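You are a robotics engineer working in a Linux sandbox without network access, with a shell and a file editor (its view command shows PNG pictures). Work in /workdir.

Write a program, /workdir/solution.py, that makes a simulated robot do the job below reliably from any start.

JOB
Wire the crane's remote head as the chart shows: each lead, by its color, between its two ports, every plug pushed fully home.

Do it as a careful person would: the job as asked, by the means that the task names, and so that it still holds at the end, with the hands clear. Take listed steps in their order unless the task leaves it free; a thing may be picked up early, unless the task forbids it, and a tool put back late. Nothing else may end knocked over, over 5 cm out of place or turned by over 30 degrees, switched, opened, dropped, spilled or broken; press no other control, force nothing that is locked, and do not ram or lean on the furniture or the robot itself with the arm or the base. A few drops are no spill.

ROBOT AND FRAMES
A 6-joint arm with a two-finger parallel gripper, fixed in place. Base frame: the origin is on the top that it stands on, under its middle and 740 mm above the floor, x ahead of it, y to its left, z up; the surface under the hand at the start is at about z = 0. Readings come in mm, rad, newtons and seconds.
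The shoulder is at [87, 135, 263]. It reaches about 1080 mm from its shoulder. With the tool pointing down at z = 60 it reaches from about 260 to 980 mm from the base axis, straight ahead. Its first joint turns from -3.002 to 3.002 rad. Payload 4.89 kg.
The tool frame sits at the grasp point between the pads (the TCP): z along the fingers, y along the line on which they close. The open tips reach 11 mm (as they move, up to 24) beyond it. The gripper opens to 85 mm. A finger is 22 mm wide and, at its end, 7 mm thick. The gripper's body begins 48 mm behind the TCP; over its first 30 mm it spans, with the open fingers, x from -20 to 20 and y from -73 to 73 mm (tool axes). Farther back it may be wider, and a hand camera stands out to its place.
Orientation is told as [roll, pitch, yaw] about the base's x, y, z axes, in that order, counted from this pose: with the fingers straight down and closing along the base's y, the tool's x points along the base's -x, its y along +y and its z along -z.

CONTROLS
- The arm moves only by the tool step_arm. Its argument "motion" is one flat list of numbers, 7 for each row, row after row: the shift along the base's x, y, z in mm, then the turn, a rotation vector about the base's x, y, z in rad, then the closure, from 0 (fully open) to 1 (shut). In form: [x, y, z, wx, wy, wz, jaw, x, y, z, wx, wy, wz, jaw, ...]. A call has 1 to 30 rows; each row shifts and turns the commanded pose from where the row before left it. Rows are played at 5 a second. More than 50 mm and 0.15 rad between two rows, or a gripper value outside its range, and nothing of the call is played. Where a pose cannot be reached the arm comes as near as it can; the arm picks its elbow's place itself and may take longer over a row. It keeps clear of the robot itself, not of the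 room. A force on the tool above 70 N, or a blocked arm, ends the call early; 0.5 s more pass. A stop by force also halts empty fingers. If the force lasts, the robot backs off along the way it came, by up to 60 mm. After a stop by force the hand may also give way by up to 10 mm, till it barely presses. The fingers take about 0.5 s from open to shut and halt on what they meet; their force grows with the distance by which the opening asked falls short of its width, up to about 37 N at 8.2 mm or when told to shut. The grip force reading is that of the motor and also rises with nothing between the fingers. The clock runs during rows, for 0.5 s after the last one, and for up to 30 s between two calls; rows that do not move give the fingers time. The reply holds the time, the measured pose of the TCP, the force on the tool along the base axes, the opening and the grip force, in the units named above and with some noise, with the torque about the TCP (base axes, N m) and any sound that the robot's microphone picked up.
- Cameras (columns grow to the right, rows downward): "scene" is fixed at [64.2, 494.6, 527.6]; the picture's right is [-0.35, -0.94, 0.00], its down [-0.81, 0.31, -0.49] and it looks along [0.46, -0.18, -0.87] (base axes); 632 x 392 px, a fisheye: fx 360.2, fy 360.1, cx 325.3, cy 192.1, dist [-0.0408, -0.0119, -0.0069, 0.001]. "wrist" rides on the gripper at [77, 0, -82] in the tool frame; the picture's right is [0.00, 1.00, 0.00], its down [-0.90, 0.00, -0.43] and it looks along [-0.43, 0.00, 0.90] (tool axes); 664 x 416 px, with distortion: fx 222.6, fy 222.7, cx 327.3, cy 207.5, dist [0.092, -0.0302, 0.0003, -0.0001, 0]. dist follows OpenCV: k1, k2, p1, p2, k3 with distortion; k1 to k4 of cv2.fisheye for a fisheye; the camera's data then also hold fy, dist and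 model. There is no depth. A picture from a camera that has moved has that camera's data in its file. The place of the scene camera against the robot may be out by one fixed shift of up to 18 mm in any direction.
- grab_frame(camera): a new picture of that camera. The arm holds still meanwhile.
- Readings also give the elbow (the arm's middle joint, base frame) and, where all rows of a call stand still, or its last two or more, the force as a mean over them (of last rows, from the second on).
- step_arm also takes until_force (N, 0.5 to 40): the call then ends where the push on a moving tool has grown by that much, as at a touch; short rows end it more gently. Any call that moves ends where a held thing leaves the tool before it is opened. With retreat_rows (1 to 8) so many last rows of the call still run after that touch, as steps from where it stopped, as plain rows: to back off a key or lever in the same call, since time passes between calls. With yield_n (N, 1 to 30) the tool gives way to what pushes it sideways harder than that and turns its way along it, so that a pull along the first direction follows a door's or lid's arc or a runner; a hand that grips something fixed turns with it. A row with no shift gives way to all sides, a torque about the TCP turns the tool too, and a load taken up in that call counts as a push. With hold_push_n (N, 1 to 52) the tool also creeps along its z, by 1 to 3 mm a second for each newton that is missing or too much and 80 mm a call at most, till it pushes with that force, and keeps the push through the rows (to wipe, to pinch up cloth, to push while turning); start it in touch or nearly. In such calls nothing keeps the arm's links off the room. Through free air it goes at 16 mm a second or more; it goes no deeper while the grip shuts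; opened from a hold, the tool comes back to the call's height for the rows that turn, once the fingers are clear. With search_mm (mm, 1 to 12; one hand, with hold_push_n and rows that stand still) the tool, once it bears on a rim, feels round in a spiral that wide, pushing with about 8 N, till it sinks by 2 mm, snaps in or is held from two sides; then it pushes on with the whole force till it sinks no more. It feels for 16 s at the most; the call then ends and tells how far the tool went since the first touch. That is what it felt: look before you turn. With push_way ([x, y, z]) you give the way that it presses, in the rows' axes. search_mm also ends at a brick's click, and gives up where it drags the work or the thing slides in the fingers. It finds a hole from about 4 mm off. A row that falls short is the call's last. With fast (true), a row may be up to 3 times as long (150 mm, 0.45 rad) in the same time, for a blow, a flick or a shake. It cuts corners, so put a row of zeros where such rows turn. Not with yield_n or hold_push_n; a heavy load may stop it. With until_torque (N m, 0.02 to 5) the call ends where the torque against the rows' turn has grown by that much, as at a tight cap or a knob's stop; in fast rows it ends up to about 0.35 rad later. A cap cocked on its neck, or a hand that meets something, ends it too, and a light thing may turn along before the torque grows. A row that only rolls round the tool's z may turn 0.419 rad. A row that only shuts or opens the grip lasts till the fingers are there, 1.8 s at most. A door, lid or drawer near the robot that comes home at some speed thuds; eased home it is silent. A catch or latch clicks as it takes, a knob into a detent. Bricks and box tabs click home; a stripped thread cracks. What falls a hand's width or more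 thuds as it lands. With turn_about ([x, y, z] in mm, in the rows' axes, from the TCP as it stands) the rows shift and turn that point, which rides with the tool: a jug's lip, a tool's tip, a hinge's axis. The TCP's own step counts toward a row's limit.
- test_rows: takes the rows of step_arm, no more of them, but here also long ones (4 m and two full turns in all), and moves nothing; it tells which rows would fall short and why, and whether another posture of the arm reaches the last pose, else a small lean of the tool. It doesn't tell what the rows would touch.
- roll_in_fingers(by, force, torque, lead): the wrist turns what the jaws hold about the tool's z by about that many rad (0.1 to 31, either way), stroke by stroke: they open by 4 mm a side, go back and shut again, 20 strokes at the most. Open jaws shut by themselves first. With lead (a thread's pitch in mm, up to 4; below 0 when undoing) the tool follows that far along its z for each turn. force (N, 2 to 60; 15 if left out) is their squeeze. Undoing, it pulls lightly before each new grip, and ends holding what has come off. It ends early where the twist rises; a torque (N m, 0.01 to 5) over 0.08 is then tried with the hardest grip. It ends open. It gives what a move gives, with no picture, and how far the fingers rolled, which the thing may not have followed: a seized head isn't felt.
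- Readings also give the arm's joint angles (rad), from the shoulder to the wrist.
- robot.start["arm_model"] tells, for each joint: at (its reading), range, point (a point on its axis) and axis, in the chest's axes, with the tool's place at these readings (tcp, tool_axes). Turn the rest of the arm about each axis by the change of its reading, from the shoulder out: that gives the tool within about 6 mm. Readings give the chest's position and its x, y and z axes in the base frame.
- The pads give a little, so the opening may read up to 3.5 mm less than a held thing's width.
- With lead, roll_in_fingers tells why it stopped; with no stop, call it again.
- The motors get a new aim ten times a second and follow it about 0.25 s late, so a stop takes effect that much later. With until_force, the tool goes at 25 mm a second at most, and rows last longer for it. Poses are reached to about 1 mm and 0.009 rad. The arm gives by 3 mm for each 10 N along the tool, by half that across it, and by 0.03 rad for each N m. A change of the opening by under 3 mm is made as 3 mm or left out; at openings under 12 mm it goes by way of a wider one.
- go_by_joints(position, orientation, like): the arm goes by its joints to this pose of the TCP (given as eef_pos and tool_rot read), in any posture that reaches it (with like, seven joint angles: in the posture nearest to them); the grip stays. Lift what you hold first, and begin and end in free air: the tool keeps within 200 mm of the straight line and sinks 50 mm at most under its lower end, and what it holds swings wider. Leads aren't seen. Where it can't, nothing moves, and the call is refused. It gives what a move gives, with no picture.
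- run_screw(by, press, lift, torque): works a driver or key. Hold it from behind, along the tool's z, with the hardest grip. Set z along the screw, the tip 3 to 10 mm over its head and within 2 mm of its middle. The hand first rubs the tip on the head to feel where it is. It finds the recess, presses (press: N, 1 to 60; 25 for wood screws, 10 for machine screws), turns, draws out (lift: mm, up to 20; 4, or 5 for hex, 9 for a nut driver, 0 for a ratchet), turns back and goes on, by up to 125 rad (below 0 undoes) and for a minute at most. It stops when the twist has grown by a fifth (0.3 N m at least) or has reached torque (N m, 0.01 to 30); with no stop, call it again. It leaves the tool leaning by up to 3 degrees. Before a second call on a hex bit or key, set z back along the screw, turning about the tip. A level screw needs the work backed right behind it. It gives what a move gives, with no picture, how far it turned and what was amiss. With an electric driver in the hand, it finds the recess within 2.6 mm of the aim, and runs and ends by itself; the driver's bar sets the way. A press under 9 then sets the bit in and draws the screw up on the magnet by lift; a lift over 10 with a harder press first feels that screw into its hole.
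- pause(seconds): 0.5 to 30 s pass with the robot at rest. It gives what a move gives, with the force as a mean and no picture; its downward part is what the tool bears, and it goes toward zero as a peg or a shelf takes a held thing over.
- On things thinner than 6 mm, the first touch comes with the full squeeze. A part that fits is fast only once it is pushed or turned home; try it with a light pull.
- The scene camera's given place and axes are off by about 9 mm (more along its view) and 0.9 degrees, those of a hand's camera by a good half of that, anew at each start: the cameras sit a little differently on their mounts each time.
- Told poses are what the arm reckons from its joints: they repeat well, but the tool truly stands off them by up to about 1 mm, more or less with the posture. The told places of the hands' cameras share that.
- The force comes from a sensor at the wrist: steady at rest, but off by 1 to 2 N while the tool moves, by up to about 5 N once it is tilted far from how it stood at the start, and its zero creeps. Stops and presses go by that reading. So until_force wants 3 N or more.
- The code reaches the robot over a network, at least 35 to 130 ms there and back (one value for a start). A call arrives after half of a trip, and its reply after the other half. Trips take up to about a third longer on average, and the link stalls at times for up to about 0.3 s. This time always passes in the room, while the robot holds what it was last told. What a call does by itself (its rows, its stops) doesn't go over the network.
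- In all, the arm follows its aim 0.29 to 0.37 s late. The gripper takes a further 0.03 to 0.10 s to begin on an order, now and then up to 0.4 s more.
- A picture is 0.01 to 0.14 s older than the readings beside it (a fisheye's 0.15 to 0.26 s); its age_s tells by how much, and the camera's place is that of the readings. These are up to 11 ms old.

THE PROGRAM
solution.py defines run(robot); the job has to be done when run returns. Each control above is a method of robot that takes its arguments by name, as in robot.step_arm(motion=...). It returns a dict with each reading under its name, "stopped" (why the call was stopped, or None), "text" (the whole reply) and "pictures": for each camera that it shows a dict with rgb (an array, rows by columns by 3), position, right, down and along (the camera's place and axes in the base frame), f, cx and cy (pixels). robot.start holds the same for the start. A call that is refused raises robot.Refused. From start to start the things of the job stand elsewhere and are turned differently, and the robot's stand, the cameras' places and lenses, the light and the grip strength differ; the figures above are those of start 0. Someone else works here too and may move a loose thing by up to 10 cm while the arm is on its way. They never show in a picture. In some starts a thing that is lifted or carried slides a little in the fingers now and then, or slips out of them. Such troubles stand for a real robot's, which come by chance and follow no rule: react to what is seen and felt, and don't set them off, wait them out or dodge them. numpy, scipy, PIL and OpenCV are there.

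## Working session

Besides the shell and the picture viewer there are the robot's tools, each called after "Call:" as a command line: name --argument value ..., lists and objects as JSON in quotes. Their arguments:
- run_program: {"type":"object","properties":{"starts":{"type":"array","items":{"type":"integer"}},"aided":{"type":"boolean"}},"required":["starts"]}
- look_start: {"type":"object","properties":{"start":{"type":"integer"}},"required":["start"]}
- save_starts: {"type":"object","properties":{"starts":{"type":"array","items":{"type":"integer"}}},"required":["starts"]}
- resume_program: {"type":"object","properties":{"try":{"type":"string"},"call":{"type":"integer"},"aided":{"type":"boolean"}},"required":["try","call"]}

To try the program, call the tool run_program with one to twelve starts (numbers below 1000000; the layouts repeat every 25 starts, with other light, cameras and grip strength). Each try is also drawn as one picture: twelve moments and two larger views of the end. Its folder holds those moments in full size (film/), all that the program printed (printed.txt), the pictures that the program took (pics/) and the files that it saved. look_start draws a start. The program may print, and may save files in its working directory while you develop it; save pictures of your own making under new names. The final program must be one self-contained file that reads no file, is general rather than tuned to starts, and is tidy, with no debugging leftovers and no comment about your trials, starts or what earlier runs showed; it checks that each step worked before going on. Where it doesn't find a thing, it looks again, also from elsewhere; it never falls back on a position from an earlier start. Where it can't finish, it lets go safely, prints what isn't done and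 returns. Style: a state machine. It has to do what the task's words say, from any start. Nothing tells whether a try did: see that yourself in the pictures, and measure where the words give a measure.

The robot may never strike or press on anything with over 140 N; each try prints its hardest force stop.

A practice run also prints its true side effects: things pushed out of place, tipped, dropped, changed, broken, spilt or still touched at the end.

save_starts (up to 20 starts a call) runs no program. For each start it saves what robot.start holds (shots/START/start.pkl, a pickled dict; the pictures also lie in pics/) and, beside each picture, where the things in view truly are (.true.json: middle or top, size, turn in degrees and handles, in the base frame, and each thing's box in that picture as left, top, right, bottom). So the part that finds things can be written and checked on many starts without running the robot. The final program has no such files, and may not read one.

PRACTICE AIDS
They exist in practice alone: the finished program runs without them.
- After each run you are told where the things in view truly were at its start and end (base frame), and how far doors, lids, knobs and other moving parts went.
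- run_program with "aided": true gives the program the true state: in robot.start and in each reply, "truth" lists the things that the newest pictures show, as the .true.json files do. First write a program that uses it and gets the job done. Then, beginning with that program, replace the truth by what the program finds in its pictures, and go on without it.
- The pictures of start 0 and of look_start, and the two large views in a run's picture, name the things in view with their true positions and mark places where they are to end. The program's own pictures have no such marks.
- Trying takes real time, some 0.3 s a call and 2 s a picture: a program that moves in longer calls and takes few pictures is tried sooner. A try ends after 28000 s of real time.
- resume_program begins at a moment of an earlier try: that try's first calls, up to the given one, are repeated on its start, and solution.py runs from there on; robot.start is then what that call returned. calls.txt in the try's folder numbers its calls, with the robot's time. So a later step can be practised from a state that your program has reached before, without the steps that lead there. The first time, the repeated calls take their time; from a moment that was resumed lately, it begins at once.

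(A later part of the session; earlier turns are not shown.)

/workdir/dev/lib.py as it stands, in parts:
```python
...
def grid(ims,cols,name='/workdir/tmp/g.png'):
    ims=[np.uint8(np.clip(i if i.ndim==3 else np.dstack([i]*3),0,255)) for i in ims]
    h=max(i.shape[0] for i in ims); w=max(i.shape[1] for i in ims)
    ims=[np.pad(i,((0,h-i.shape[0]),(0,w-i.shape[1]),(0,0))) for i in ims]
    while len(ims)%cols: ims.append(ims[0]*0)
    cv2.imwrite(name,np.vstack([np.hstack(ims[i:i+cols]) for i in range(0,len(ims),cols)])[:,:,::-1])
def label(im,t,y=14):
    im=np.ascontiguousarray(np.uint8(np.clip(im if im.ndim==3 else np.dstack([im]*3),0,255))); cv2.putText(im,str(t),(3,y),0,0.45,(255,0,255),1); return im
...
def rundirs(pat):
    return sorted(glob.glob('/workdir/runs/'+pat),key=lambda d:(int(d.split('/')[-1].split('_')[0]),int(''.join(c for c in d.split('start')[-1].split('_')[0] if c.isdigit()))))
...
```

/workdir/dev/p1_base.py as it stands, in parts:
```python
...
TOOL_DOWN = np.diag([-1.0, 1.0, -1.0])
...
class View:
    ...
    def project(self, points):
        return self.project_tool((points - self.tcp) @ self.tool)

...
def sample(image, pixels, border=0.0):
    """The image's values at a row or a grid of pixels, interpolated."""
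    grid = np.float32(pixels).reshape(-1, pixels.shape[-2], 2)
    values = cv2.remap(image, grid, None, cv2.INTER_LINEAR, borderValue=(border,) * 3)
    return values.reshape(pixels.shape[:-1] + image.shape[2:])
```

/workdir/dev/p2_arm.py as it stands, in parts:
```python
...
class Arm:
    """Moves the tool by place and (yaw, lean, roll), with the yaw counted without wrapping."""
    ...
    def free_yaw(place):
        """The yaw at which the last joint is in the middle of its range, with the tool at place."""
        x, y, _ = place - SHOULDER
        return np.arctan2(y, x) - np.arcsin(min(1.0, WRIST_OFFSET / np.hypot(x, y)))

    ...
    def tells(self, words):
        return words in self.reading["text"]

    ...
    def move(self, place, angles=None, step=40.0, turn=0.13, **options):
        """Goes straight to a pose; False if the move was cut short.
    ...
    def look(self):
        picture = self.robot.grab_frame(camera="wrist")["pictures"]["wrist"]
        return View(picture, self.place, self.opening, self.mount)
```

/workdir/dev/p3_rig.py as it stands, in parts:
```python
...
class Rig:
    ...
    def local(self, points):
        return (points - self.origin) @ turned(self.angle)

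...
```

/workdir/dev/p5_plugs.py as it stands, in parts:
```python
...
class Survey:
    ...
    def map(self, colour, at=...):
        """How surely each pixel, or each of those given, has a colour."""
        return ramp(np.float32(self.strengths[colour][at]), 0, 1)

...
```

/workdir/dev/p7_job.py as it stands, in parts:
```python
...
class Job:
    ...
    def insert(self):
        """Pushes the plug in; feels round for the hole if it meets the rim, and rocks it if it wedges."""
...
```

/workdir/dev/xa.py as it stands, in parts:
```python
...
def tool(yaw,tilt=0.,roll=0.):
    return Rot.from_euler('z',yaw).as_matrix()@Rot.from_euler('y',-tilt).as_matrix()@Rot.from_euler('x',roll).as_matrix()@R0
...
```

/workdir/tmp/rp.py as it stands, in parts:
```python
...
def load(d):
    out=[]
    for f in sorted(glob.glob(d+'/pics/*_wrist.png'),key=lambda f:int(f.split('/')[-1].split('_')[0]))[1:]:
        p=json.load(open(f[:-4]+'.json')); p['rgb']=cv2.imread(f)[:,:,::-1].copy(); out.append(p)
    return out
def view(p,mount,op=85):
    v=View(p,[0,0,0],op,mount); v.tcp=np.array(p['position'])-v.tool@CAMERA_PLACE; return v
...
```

```bash
cd /workdir && ls; ls runs 2>/dev/null | tail -5; ls -d */084* | head -20; cat dev/p6_hand.py | head -120
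```

```text
dev
old
pics
runs
shots
solution.py
start0
tmp
084_start620
084_start621
084_start622
084_start624
085_start620
runs/084_start612
runs/084_start613
runs/084_start614
runs/084_start615
runs/084_start616
runs/084_start617
runs/084_start618
runs/084_start619
runs/084_start620
runs/084_start621
runs/084_start622
runs/084_start624


# ---------------------------------------------------------------- the hand among the things

# Boxes round the row, the head's camera, the screen, the joystick and the chart: u, half width, front v, top.
FIXTURES = [(-110, 330, 0, DEVICE_TOP), (-220, 80, -35, 190), (-390, 80, -80, 190), (0, 25, -62, 140),
            (-110, 240, -140, 120), (-110, 240, -200, 240), (-110, 240, -260, 380)]
LINK_RADIUS, LOWEST_WRIST = 52.0, 100.0
WRIST_RANGE = 2.85
FINGER_WIDTH, FINGER_THICKNESS = 22.0, 7.5
# Ways to hold a plug: with the camera ahead of it or not, the hand's lean, and what speaks against it.
HOLDS = [(False, 0, 0), (False, 20, 15), (True, -33, 20), (True, -18, 30), (True, 0, 35)]
ROLLS = (0, -7, 7, -13, 13, -19, 19)


@cache
def hand_hull(opening):
    """Points on the outside of the hand and its camera, with x ahead and z up the tool."""
    tip, gap = -finger_reach(opening), opening / 2
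    knuckle = np.interp(opening, [0, 40, 85], [63, 68, 74])
    outline = np.array([[11, gap + 7.5, tip], [11, gap + 10, tip + 20], [20, gap + 31, tip + 42],
                        [20, knuckle, 66], [20, knuckle, 90]])
    edge = np.concatenate([np.linspace(low, high, 6) for low, high in zip(outline, outline[1:])])
    fingers = [edge * [x, y, 1] for x in (-1, 0, 1) for y in (-1, 1)]
    body = [radius * heading(turn) + height * UP for turn in np.arange(12) * np.pi / 6
            for radius, height in ((42, 70), (42, 150), (55, 160), (55, 250))]
    camera = prism(-105, -55, 50, 40) + 97 * UP
    return np.concatenate(fingers + [body, camera])


def arm_joints(place, axes):
    """The shoulder, the three joints of the wrist and the elbow's axis, with the tool at this pose."""
    last = place + 242 * axes[:, 2]
    left = heading(Arm.free_yaw(last) + np.pi / 2)
    link = np.cross(left, axes[:, 2])
    middle = last - 100 * link / np.linalg.norm(link)
    return SHOULDER + 7 * left, middle - 127 * left, middle, last, left


def arm_spine(place, axes):
    """Points along the forearm and the wrist."""
    shoulder, first, middle, last, left = arm_joints(place, axes)
    span = np.linalg.norm(first - shoulder)
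    way = (first - shoulder) / span
    along = (UPPER_ARM ** 2 - FOREARM ** 2 + span ** 2) / (2 * span)
    elbow = shoulder + along * way + np.sqrt(max(0, UPPER_ARM ** 2 - along ** 2)) * np.cross(way, left)
    return np.concatenate([np.linspace(elbow, first, 10), np.linspace(first - 15 * left, middle, 5), [last]])


def overreach(place, angles):
    """How far a pose lies beyond the arm's easy reach."""
    shoulder, first, *_ = arm_joints(place, turned(*angles))
    return max(0.0, np.linalg.norm(first - shoulder) - (UPPER_ARM + FOREARM - 25))


def within_reach(place, angles):
    """The place, drawn toward the shoulder at its height as far as the arm needs it."""
    way = (SHOULDER - place) * [1, 1, 0]
    return place + 1.25 * overreach(place, angles) * way / np.linalg.norm(way)


def clearance(rig, place, angles, opening, seated=()):
    """The least distance of hand and arm from the devices and the seated plugs, and of the arm from the table."""
    boxes = FIXTURES + [(port.u, 11, 48, PORT_HEIGHT + 8) for port in seated]
    middle, half, front, top = np.array(boxes).T[..., None]

    def beyond(points):
        u, v, z = rig.local(points).T
        return np.array([abs(u - middle) - half, v - front, z - top])

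    axes = turned(*angles)
    spine = arm_spine(place, axes)
    return min(beyond(place + hand_hull(round(opening)) @ axes.T).max(0).min(),
               np.linalg.norm(np.maximum(beyond(spine), 0), axis=0).min() - LINK_RADIUS,
               spine[:, 2].min() - LOWEST_WRIST)


def finger_drop(axes, opening):
    """How far the lowest corner of the fingertips lies under their middle."""
    return np.abs(axes[2, :2]) @ [FINGER_WIDTH / 2, opening / 2 + FINGER_THICKNESS]


def clutter(points, surveys):
    """How surely something lies at each point: it is free if any view shows bare table behind it."""
    return 1 - np.max([sample(survey.bare, survey.view.project(points)) for survey in surveys], 0)


def covered(points, surveys):
    """How surely something lies on the table at each point, or no view shows it."""
    shown, bare = np.moveaxis([[sample(layer, survey.view.project(points)) for layer in (survey.table, survey.bare)]
                               for survey in surveys], 1, 0)
    return np.maximum((shown - bare).max(0), 1 - shown.max(0))


def in_loop(rig, colour, point):
    """Whether a point lies where the loop of that lead will come to lie."""
    one, other = (port.u for port in PORTS if port.colour == colour)
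    u, v, _ = rig.local(point)
    return np.hypot((u - (one + other) / 2) / (abs(one - other) / 2 + 45), max(0, v - 60) / 165) < 1


def in_bight(ends, point):
    """Whether a point lies within the bend of a lead whose plugs lie side by side."""
    if len(ends) < 2 or np.linalg.norm(ends[0].centre - ends[1].centre) > 80:
        return False
    yaw = ends[0].yaw + wrap(ends[1].yaw - ends[0].yaw) / 2
    ahead, beside, _ = (point - (ends[0].centre + ends[1].centre) / 2) @ turned(yaw)
    return -175 < ahead < 0 and abs(beside) < 52


def seated_plug(rig, port, gap=0.0):
    return Plug(port.colour, rig.point(port.u, BODY_LENGTH / 2 + gap, PORT_HEIGHT), rig.inward)


@dataclass(frozen=True, eq=False)
class Hold:
    """How a plug sits between the fingers, and the hand's angles at which it is level and points as it lay."""
    offset: np.ndarray  # of its middle from the TCP, in the hand's axes
    yaw: float
    lean: float
```

```bash
cd /workdir && ls runs/084_start620 runs/084_start620/film | head -40; ls shots | sort -n | tr '\n' ' '; grep -n -i -E "leant|blocked" runs/084_start620/calls.txt | head; head -c 1500 runs/084_start620/calls.txt
```

```text
runs/084_start620:
calls.txt
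film
film.png
pics
printed.txt
solution.py

runs/084_start620/film:
00_0s.png
01_37s.png
02_77s.png
03_128s.png
04_190s.png
05_273s.png
06_386s.png
07_536s.png
08_737s.png
09_864s.png
10_1013s.png
11_1174s.png
0 1 2 3 4 5 6 7 8 9 10 11 12 13 14 15 16 17 18 19 20 21 22 23 24 25 26 27 28 50 1 2.5 s step_arm
2 6.2 s step_arm
3 6.2 s grab_frame
4 9.3 s step_arm
5 9.4 s grab_frame
6 12.9 s step_arm
7 12.9 s grab_frame
8 15.1 s step_arm
9 15.1 s grab_frame
10 18.1 s step_arm
11 18.2 s grab_frame
12 20.2 s step_arm
13 20.3 s grab_frame
14 23.8 s step_arm
15 23.9 s grab_frame
16 26.0 s step_arm
17 26.0 s grab_frame
18 31.3 s step_arm
19 31.3 s grab_frame
20 33.2 s step_arm
21 33.3 s grab_frame
22 36.8 s step_arm
23 36.8 s grab_frame
24 38.8 s step_arm
25 38.9 s grab_frame
26 40.8 s step_arm
27 40.9 s grab_frame
28 43.2 s step_arm
29 43.2 s grab_frame
30 46.3 s step_arm
31 46.4 s grab_frame
32 49.7 s step_arm
33 49.8 s grab_frame
34 53.2 s step_arm
35 53.3 s grab_frame
36 56.2 s step_arm
37 56.3 s grab_frame
38 59.0 s step_arm
39 59.0 s grab_frame
40 62.1 s step_arm
41 62.2 s grab_frame
42 69.0 s step_arm
43 69.1 s grab_frame
44 71.0 s step_arm
45 71.1 s grab_frame
46 73.0 s step_arm
47 73.1 s grab_frame
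48 76.7 s step_arm
49 76.8 s grab_frame
50 79.9 s step_arm
51 80.0 s grab_frame
52 81.7 s step_arm
53 81.8 s grab_frame
54 83.3 s step_arm
55 83.3 s grab_frame
56 83.6 s test_rows
57 84.7 s step_arm
58 87.0 s step_arm
59 87.1 s grab_frame
60 88.3 s step_arm
61 90.2 s step_arm
62 91.5 s step_arm
63 93.7 s step_arm
64 107.2 s step_arm
65 118.0 s step_arm
66 127.9 s step_arm
67 139.9 s step_arm
68 142.2 s step_arm
69 143.4 s step_arm
70 145.4 s step_arm
71 149.2 s step_arm
72 149.3 s grab_frame
73 151.2 s step_arm
74 151.3 s grab_frame
75 153.2 s step_arm
76 153.3 s grab_
```

Call:
look_start --start 620

```text
time: 0.0
eef_pos: [248.3, 466.0, 362.7]
tool_rot: [-0.002, 0.0, 0.0]
contact_force: [0.0, 0.0, 0.0]
moment: [0.0, 0.0, 0.0]
grip_width: 85.1
grip_force: 0.1
joint angles: [0.916, 0.003, 0.0, 1.78, 1.784, 1.571, 0.918]
elbow: [55.0, 4.8, 687.9]
chest position: [0.0, -0.0, 263.0]
chest axes: [[1.0, 0.0, 0.0], [0.0, 1.0, 0.0], [0.0, 0.0, 1.0]]
pictures: runs/086_start620/pics/000_scene.png, runs/086_start620/pics/000_wrist.png
```

View /workdir/runs/084_start620/film.png

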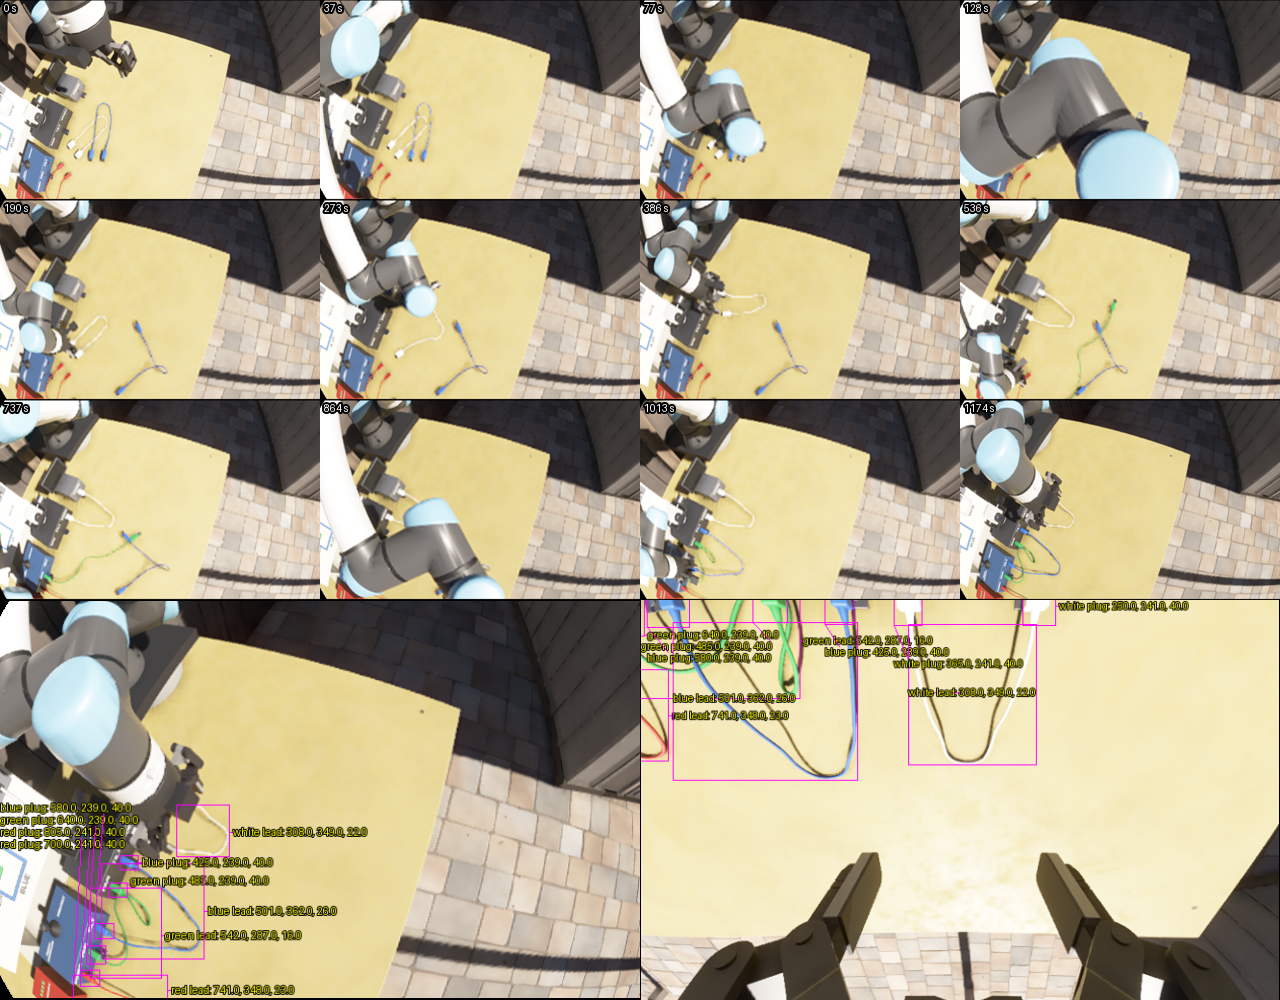

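```bash
cd /workdir && cat tmp/seq.py | head -40; ls runs/084_start620/pics | head -30
```

```text
"""seq.py RUN : lists the pictures of a clean run by pose; seq.py RUN p i,j : shows them; seq.py RUN t i,j : top mosaics"""
import sys; sys.path.insert(0,'/workdir')
from tmp.rp import *
d='/workdir/runs/'+sys.argv[1]; P=load(d); o,a,m=pickle.load(open(d+'/cal.pkl','rb')); rig=Rig(o,a)
V=[view(p,m) for p in P]
calls=[l.split() for l in open(d+'/calls.txt')]; G=[(int(c[0]),float(c[1])) for c in calls if c[-1]=='grab_frame']
def kind(v):
    u,w,z=rig.local(v.place)
    return 'S' if 240<z<300 else 'P' if 190<z<=240 and w<90 else 'c' if z>150 else 'g'
if len(sys.argv)==2:
    s='';last=''
    for i,v in enumerate(V[16:],16):
        k=kind(v); u,w,z=rig.local(v.place); t=rig.local(v.tcp)
        if k!=last: s+=('\n' if k=='S' else ' ')+'%s%d'%(k,i)+('[%d]'%G[i][0] if k=='S' else '(%.0f,%.0f)'%tuple(t[:2]))
        else: s+='.'
        last=k
    print(s)
elif sys.argv[2] in 'pm':
    ims=[]
    for i in map(int,sys.argv[3].split(',')):
        ims.append(label(V[i].rgb,i))
        if sys.argv[2]=='m': S=Survey(V[i],rig); ims.append(showmaps({c:S.map(c) for c in COLOURS},S.table))
    sc=0.75 if len(ims)>9 else 1
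    grid([cv2.resize(np.uint8(np.clip(i,0,255)),None,fx=sc,fy=sc,interpolation=cv2.INTER_AREA) for i in ims],4 if sc<1 else (2 if len(ims) in(2,4) else 3))
else:
    ims=[]
    for i0 in map(int,sys.argv[3].split(',')):
        ii=[i0]
        while ii[-1]+1<len(V) and kind(V[ii[-1]+1])=='S' and len(ii)<9: ii.append(ii[-1]+1)
        X=[V[i] for i in ii]; c=1.8
        u,v=np.meshgrid(np.arange(-520,260,c),np.arange(440,-10,-c)); g=rig.point(u,v,4)
        W=[sample(x.clear(),x.project(g))/np.linalg.norm(g-x.place,axis=-1)**2 for x in X]; I=np.array([sample(x.rgb,x.project(g)) for x in X])
        im=np.take_along_axis(I,np.argmax(W,0)[None,...,None],0)[0].copy(); im=np.uint8(255*(im/255.)**1.4)
        ims.append(label(im,i0))
    grid(ims,min(4,len(ims)))
000_scene.json
000_scene.png
000_wrist.json
000_wrist.png
004_wrist.json
004_wrist.png
006_wrist.json
006_wrist.png
009_wrist.json
009_wrist.png
011_wrist.json
011_wrist.png
014_wrist.json
014_wrist.png
016_wrist.json
016_wrist.png
019_wrist.json
019_wrist.png
021_wrist.json
021_wrist.png
024_wrist.json
024_wrist.png
026_wrist.json
026_wrist.png
029_wrist.json
029_wrist.png
031_wrist.json
031_wrist.png
033_wrist.json
033_wrist.png
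```

```bash
cd /workdir && cat > tmp/w3.py <<'E'
import sys; sys.path.insert(0,'/workdir')
from tmp.rp import *
np.set_printoptions(suppress=True,precision=0,linewidth=200)
R={}
for d in rundirs('*'):
    if os.path.exists(d+'/cal.pkl') and int(d.split('/')[-1][:3])>=20:
        o,a,m=pickle.load(open(d+'/cal.pkl','rb')); R[int(d.split('start')[-1])%25]=(o,a)
pickle.dump(R,open('tmp/rigs.pkl','wb')); print(len(R))
S={}
for d in rundirs('*'):
    f=d+'/pics/000_wrist.json'
    if not os.path.exists(f): continue
    p=json.load(open(f)); p['rgb']=None
    n=int(d.split('start')[-1])
    v=view(p,np.zeros(6))
    if v.tcp[2]>250 and abs(v.tool[2,2]+1)<0.01 and n not in S: S[n]=v.tcp
pickle.dump(S,open('tmp/starts.pkl','wb'))
for k in sorted(R):
    rig=Rig(*R[k]); T=np.array([t for n,t in S.items() if n%25==k]); L=rig.local(T)
    print(k,'rig',rig.origin[:2],round(np.degrees(rig.angle)),'n',len(T),'u',L[:,0].min().round(),L[:,0].max().round(),'v',L[:,1].min().round(),L[:,1].max().round(),'bear',np.degrees(np.arctan2(T[:,1],T[:,0])).min().round(),np.degrees(np.arctan2(T[:,1],T[:,0])).max().round(),'r',np.hypot(*T.T[:2]).min().round(),np.hypot(*T.T[:2]).max().round())
E
python tmp/w3.py
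```

```text
25
0 rig [641. 232.] 0 n 9 u -508.0 -21.0 v -209.0 322.0 bear 2.0 72.0 r 440.0 642.0
1 rig [ 130. -690.] -90 n 10 u -467.0 76.0 v -284.0 405.0 bear -101.0 -23.0 r 551.0 776.0
2 rig [639. 229.] 0 n 9 u -519.0 2.0 v -299.0 311.0 bear -7.0 76.0 r 494.0 644.0
3 rig [ 580. -325.] -45 n 9 u -413.0 -126.0 v -261.0 343.0 bear -54.0 17.0 r 438.0 625.0
4 rig [640. 230.] 0 n 9 u -454.0 -19.0 v -241.0 355.0 bear -1.0 72.0 r 437.0 643.0
5 rig [639. 230.] 0 n 10 u -458.0 -105.0 v -261.0 228.0 bear -3.0 68.0 r 442.0 592.0
6 rig [ 579. -325.] -45 n 9 u -476.0 -43.0 v -307.0 333.0 bear -59.0 27.0 r 450.0 619.0
7 rig [ 230. -690.] -90 n 7 u -794.0 -199.0 v 35.0 394.0 bear -57.0 10.0 r 455.0 632.0
8 rig [ 230. -690.] -90 n 7 u -405.0 -79.0 v -229.0 250.0 bear -90.0 -32.0 r 468.0 611.0
9 rig [ 230. -690.] -90 n 9 u -433.0 -76.0 v -253.0 305.0 bear -93.0 -27.0 r 461.0 630.0
10 rig [ 229. -688.] -90 n 12 u -791.0 -116.0 v -242.0 394.0 bear -91.0 9.0 r 465.0 632.0
11 rig [ 230. -689.] -90 n 8 u -792.0 -244.0 v -166.0 394.0 bear -82.0 9.0 r 449.0 632.0
12 rig [ 131. -690.] -90 n 6 u -713.0 -113.0 v -42.0 480.0 bear -81.0 2.0 r 449.0 612.0
13 rig [ 230. -690.] -90 n 10 u -557.0 -81.0 v -233.0 283.0 bear -90.0 -15.0 r 467.0 611.0
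14 rig [ 230. -690.] -90 n 8 u -527.0 -176.0 v -199.0 360.0 bear -86.0 -16.0 r 478.0 612.0
15 rig [ 230. -690.] -90 n 8 u -794.0 -103.0 v -131.0 393.0 bear -80.0 9.0 r 473.0 631.0
16 rig [ 178. -690.] -90 n 7 u -447.0 -109.0 v 107.0 362.0 bear -64.0 -24.0 r 562.0 648.0
17 rig [ 229. -691.] -90 n 8 u -483.0 -74.0 v -145.0 375.0 bear -82.0 -19.0 r 441.0 639.0
18 rig [ 582. -325.] -45 n 7 u -445.0 -54.0 v -198.0 327.0 bear -47.0 24.0 r 478.0 603.0
19 rig [ 230. -689.] -90 n 7 u -792.0 -142.0 v -236.0 395.0 bear -91.0 9.0 r 496.0 632.0
20 rig [640. 230.] 0 n 7 u -530.0 -155.0 v 22.0 373.0 bear 30.0 77.0 r 491.0 626.0
21 rig [639. 231.] 0 n 10 u -489.0 -18.0 v -288.0 335.0 bear -6.0 75.0 r 469.0 644.0
22 rig [ 230. -691.] -90 n 9 u -515.0 82.0 v -303.0 270.0 bear -95.0 -21.0 r 441.0 776.0
23 rig [ 230. -690.] -90 n 4 u -793.0 -98.0 v -63.0 395.0 bear -74.0 9.0 r 615.0 641.0
24 rig [ 580. -325.] -45 n 6 u -387.0 -8.0 v -283.0 430.0 bear -56.0 22.0 r 463.0 660.0
```

```bash
cd /workdir && cat > tmp/w4.py <<'E'
import sys; sys.path.insert(0,'/workdir')
from tmp.rp import *
np.set_printoptions(suppress=True,precision=0,linewidth=200)
P=load('/workdir/runs/'+sys.argv[1]); ims=[]
for i in map(int,sys.argv[2].split(',')):
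    v=view(P[i],np.zeros(6)); print(i,v.tcp,np.degrees(Rotation.from_matrix(v.tool@TOOL_DOWN).as_euler('ZYX'))); ims.append(label(np.uint8(255*(v.rgb/255.)**0.7),i))
grid(ims,3)
E
python tmp/w4.py 084_start620 0,1,2,3,4,5,6,7,8; ls runs/085_start620; head -c 2500 runs/085_start620/printed.txt
```

```text
0 [520.  -2. 521.] [70.  0.  0.]
1 [520.  -1. 520.] [  0. -10.  -0.]
2 [520.  -2. 520.] [-80. -25.  -0.]
3 [450. -32. 520.] [-120.  -25.   -0.]
4 [ 461. -132.  520.] [-114.  -21.   -0.]
5 [ 528. -158.  522.] [-83. -12.  -0.]
6 [650. 299. 520.] [-0.  0. -0.]
7 [480. 418. 519.] [ 30. -10.  -0.]
8 [480. 442. 480.] [-90. -15.   0.]
calls.txt
film
film.png
pics
printed.txt
solution.py
False stopped in row 5: the arm was blocked (forearm on something outside); the commanded pose is now the measured one
time: 17.7
eef_pos: [462.4, -132.8, 520.3]
tool_rot: [-0.009, -0.362, -1.974]
contact_force: [-0.3, 0.8, 0.5]
moment: [-0.13, -0.05, 0.01]
grip_width: 85.1
grip_force: 0.1
joint angles: [-0.433, -0.157, 0.0, 1.564, 1.408, 1.932, 1.543]
elbow: [3.0, 33.9, 683.1]
joints allow a turn about the tool's z of: [1.396, -4.538]
the forearm leant on something, up to 157 N
chest position: [0.0, -0.0, 263.0]
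chest axes: [[1.0, -0.0001, 0.0], [0.0001, 1.0, 0.0], [0.0, 0.0, 1.0]]
hardest press of base, trunk or arm so far: 149 N
stops so far: 1
stopped in row 5: the arm was blocked (forearm on something outside); the commanded pose is now the measured one
False stopped in row 7: the arm was blocked (forearm on something outside); the commanded pose is now the measured one
time: 20.5
eef_pos: [524.5, -146.2, 520.7]
tool_rot: [-0.01, -0.218, -1.466]
contact_force: [0.1, 0.3, -0.4]
moment: [-0.06, 0.01, -0.01]
grip_width: 85.1
grip_force: 0.1
joint angles: [-0.489, -0.084, 0.0, 1.503, 1.534, 1.758, 0.967]
elbow: [32.2, 22.9, 687.0]
joints allow a turn about the tool's z of: [2.094, -4.014]
the forearm leant on something, up to 30 N
chest position: [0.0, -0.0, 263.0]
chest axes: [[1.0, 0.0, 0.0], [0.0, 1.0, 0.0], [0.0, 0.0, 1.0]]
hardest press of base, trunk or arm so far: 149 N
stops so far: 2
stopped in row 7: the arm was blocked (forearm on something outside); the commanded pose is now the measured one
```

View /workdir/tmp/g.png

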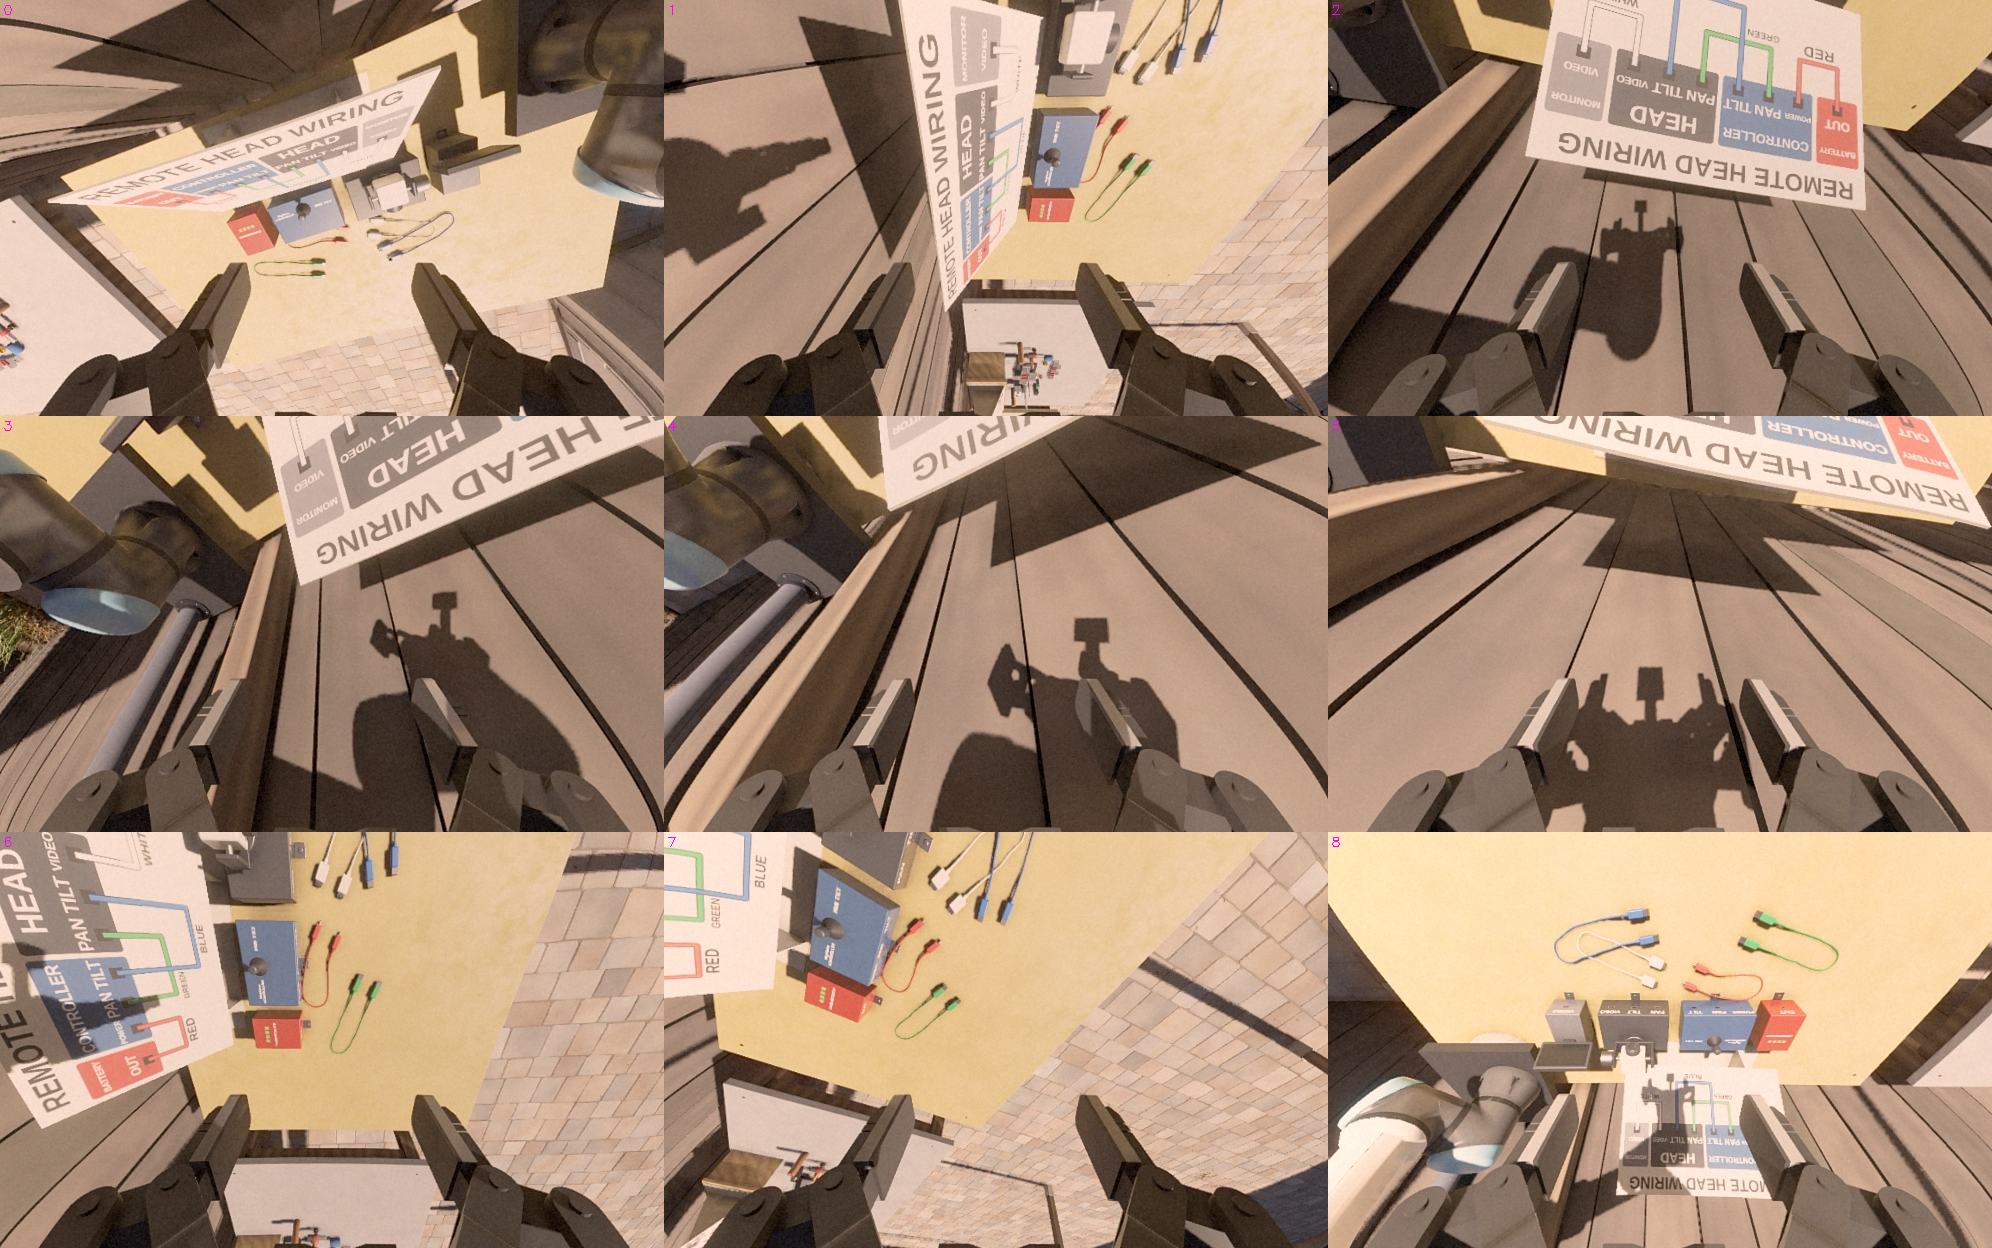

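```bash
cd /workdir && cat > tmp/w5.py <<'E'
import sys; sys.path.insert(0,'/workdir')
from tmp.rp import *
np.set_printoptions(suppress=True,precision=0,linewidth=200)
P=load('/workdir/runs/'+sys.argv[1]); ims=[]
b,e=np.meshgrid(np.radians(np.arange(-100,-200,-0.16)),np.radians(np.arange(-15,-75,-0.16)))
for i in map(int,sys.argv[2].split(',')):
    v=view(P[i],np.zeros(6)); print(i,v.place)
    d=np.stack([np.cos(b)*np.cos(e),np.sin(b)*np.cos(e),np.sin(e)],-1)
    im=sample(v.rgb,v.project(v.place+1000*d)); im=np.uint8(255*(im/255.)**0.6)
    for k in range(-100,-200,-10):
        x=int((-100-k)/0.16); cv2.line(im,(x,0),(x,12),(0,255,0),1); cv2.putText(im,str(k),(x,26),0,0.4,(0,255,0),1)
    ims.append(im)
grid(ims,3)
E
python tmp/w5.py 084_start620 0,2,3,4,5,8
```

```text
0 [494. -74. 603.]
2 [502. 100. 562.]
3 [502.  59. 562.]
4 [502. -40. 570.]
5 [517. -66. 585.]
8 [480. 537. 540.]
```

View /workdir/tmp/g.png

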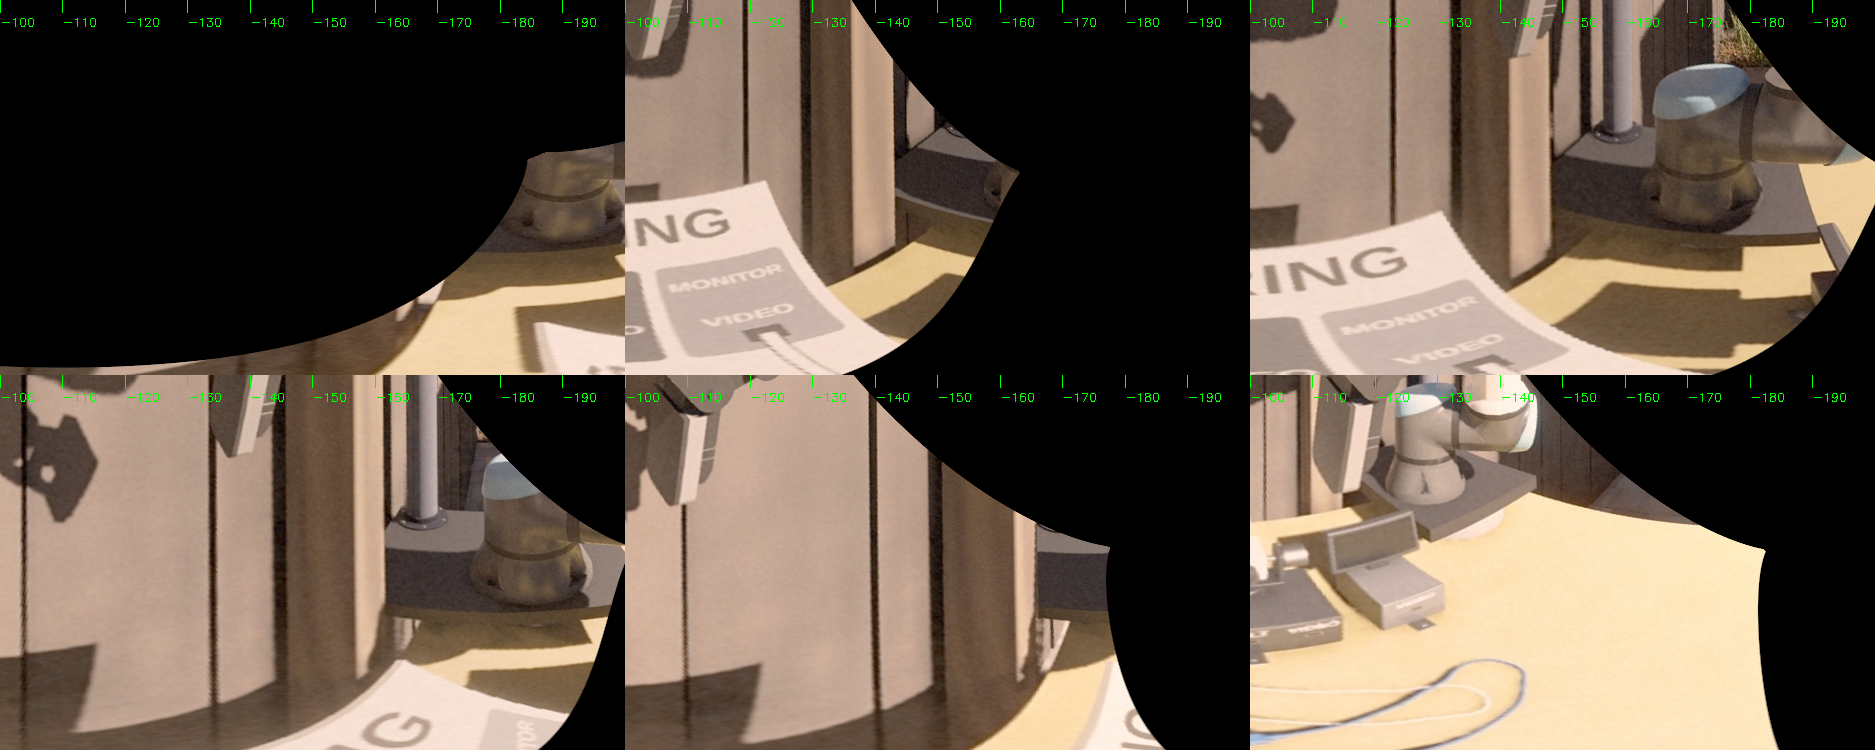

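```bash
cd /workdir && cat > tmp/w6.py <<'E'
import sys; sys.path.insert(0,'/workdir')
from tmp.rp import *
np.set_printoptions(suppress=True,precision=0,linewidth=200)
R=pickle.load(open('tmp/rigs.pkl','rb')); S={}
for d in rundirs('*'):
    f=d+'/pics/000_scene.json'
    if not os.path.exists(f): continue
    p=json.load(open(f)); n=int(d.split('start')[-1]); c=np.array(p['position']); a=np.array(p['along'])
    S[n]=(c,c-a*c[2]/a[2])
print(len(S))
for k in sorted(R):
    rig=Rig(*R[k]); T=np.array([t for n,t in S.items() if n%25==k]); L=rig.local(T)
    print(k,round(np.degrees(rig.angle)),'n',len(T),'cam',L[:,0].min(0),L[:,0].max(0),'aim',L[:,1,:2].min(0),L[:,1,:2].max(0),'r',np.hypot(*T[:,1,:2].T).min().round(),np.hypot(*T[:,1,:2].T).max().round())
E
python tmp/w6.py
```

```text
205
0 0 n 9 cam [-577.  257.  527.] [-226.  424.  691.] aim [-569. -567.] [1303.  579.] r 310.0 1955.0
1 -90 n 10 cam [-1172.   -70.   535.] [-42. 285. 697.] aim [-702. -606.] [757. 707.] r 228.0 1458.0
2 0 n 9 cam [-580.  242.  530.] [-244.  420.  699.] aim [  -474. -13238.] [12373.   439.] r 254.0 18400.0
3 -45 n 9 cam [-1058.  -230.   552.] [  2. 574. 703.] aim [-1178. -3219.] [10152.  1419.] r 313.0 11211.0
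4 0 n 9 cam [-581.  240.  524.] [-230.  416.  695.] aim [ -522. -3292.] [4128.  391.] r 344.0 4771.0
5 0 n 10 cam [-587.  243.  530.] [-237.  425.  699.] aim [ -521. -2843.] [1029.  596.] r 289.0 3100.0
6 -45 n 9 cam [-944. -229.  528.] [  5. 451. 700.] aim [-8951. -3537.] [ 946. 8430.] r 418.0 11966.0
7 -90 n 7 cam [-1320.  -156.   687.] [-41. 190. 718.] aim [-6523.  -523.] [  54. 2517.] r 229.0 6447.0
8 -90 n 7 cam [-1324.   148.   534.] [-25. 193. 702.] aim [ -879. -1105.] [ 810. 1209.] r 194.0 1584.0
9 -90 n 9 cam [-1327.  -159.   524.] [-33. 189. 698.] aim [-854. -304.] [ 138. 1091.] r 322.0 1560.0
10 -90 n 12 cam [-1322.   -25.   523.] [-23. 187. 694.] aim [-694349. -383159.] [378. 652.] r 107.0 792338.0
11 -90 n 8 cam [-1315.  -159.   540.] [-24. 189. 704.] aim [-387. -953.] [ 950. 1524.] r 605.0 2079.0
12 -90 n 6 cam [-1325.    70.   527.] [-47. 282. 697.] aim [-861. -624.] [120. 707.] r 485.0 933.0
13 -90 n 10 cam [-1325.  -165.   529.] [-29. 191. 700.] aim [-757. -204.] [ 243. 1187.] r 343.0 1419.0
14 -90 n 8 cam [-1325.  -177.   527.] [-38. 176. 698.] aim [-1077.  -975.] [129. 544.] r 492.0 1108.0
15 -90 n 8 cam [-1322.   -21.   527.] [-44. 192. 712.] aim [ -695. -4782.] [6282. 1182.] r 178.0 7642.0
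16 -90 n 7 cam [-1321.    66.   537.] [-47. 241. 699.] aim [-881. -566.] [-291. 1105.] r 195.0 1298.0
17 -90 n 8 cam [-1327.    10.   523.] [-44. 188. 697.] aim [-944. -269.] [ -50. 1036.] r 137.0 1397.0
18 -45 n 7 cam [-951.  192.  536.] [-685.  563.  690.] aim [-3633.  -624.] [ -59. 3506.] r 89.0 4620.0
19 -90 n 7 cam [-1168.  -150.   527.] [-33. 193. 710.] aim [-369. -250.] [2413. 3757.] r 516.0 5051.0
20 0 n 7 cam [-430.  268.  529.] [-227.  419.  688.] aim [-1015. -1227.] [478. 404.] r 310.0 1196.0
21 0 n 10 cam [-583.  246.  533.] [-232.  405.  698.] aim [ -822. -3703.] [4974.  640.] r 222.0 5689.0
22 -90 n 9 cam [-1174.  -178.   532.] [-40. 189. 697.] aim [-690. -702.] [ 533. 1019.] r 253.0 1411.0
23 -90 n 4 cam [-1320.   148.   526.] [-38. 174. 710.] aim [ -735. -3543.] [1655.  252.] r 240.0 4059.0
24 -45 n 6 cam [-944.  185.  541.] [-680.  535.  717.] aim [-15518.  -1496.] [4674. 2952.] r 589.0 14936.0
```

```bash
cd /workdir && cat dev/p1_base.py dev/p2_arm.py > solution.py && cat >> solution.py <<'E'


def run(robot):
    arm = Arm(robot)
    def go(place, angles):
        arm.move(place, angles, step=20)
        if arm.tells("leant") or arm.reading["stopped"]:
            print("CONTACT", arm.reading["text"])
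    home = np.r_[arm.place[:2], 520]
    go(home, arm.angles)
    for turn in (135, 45, -45, -135):
        go(home, (arm.free_yaw(home) + np.radians(turn), 0))
        arm.look()
    for place, yaw, lean in [((450, 0, 520), -120, 25), ((520, 30, 520), -80, 25), ((520, 80, 520), -30, 15), ((520, 80, 520), 15, 0), ((520, 80, 520), 70, 0)]:
        go(place, np.radians([yaw, lean]))
        arm.look()
E
```

```text
(no output)
```

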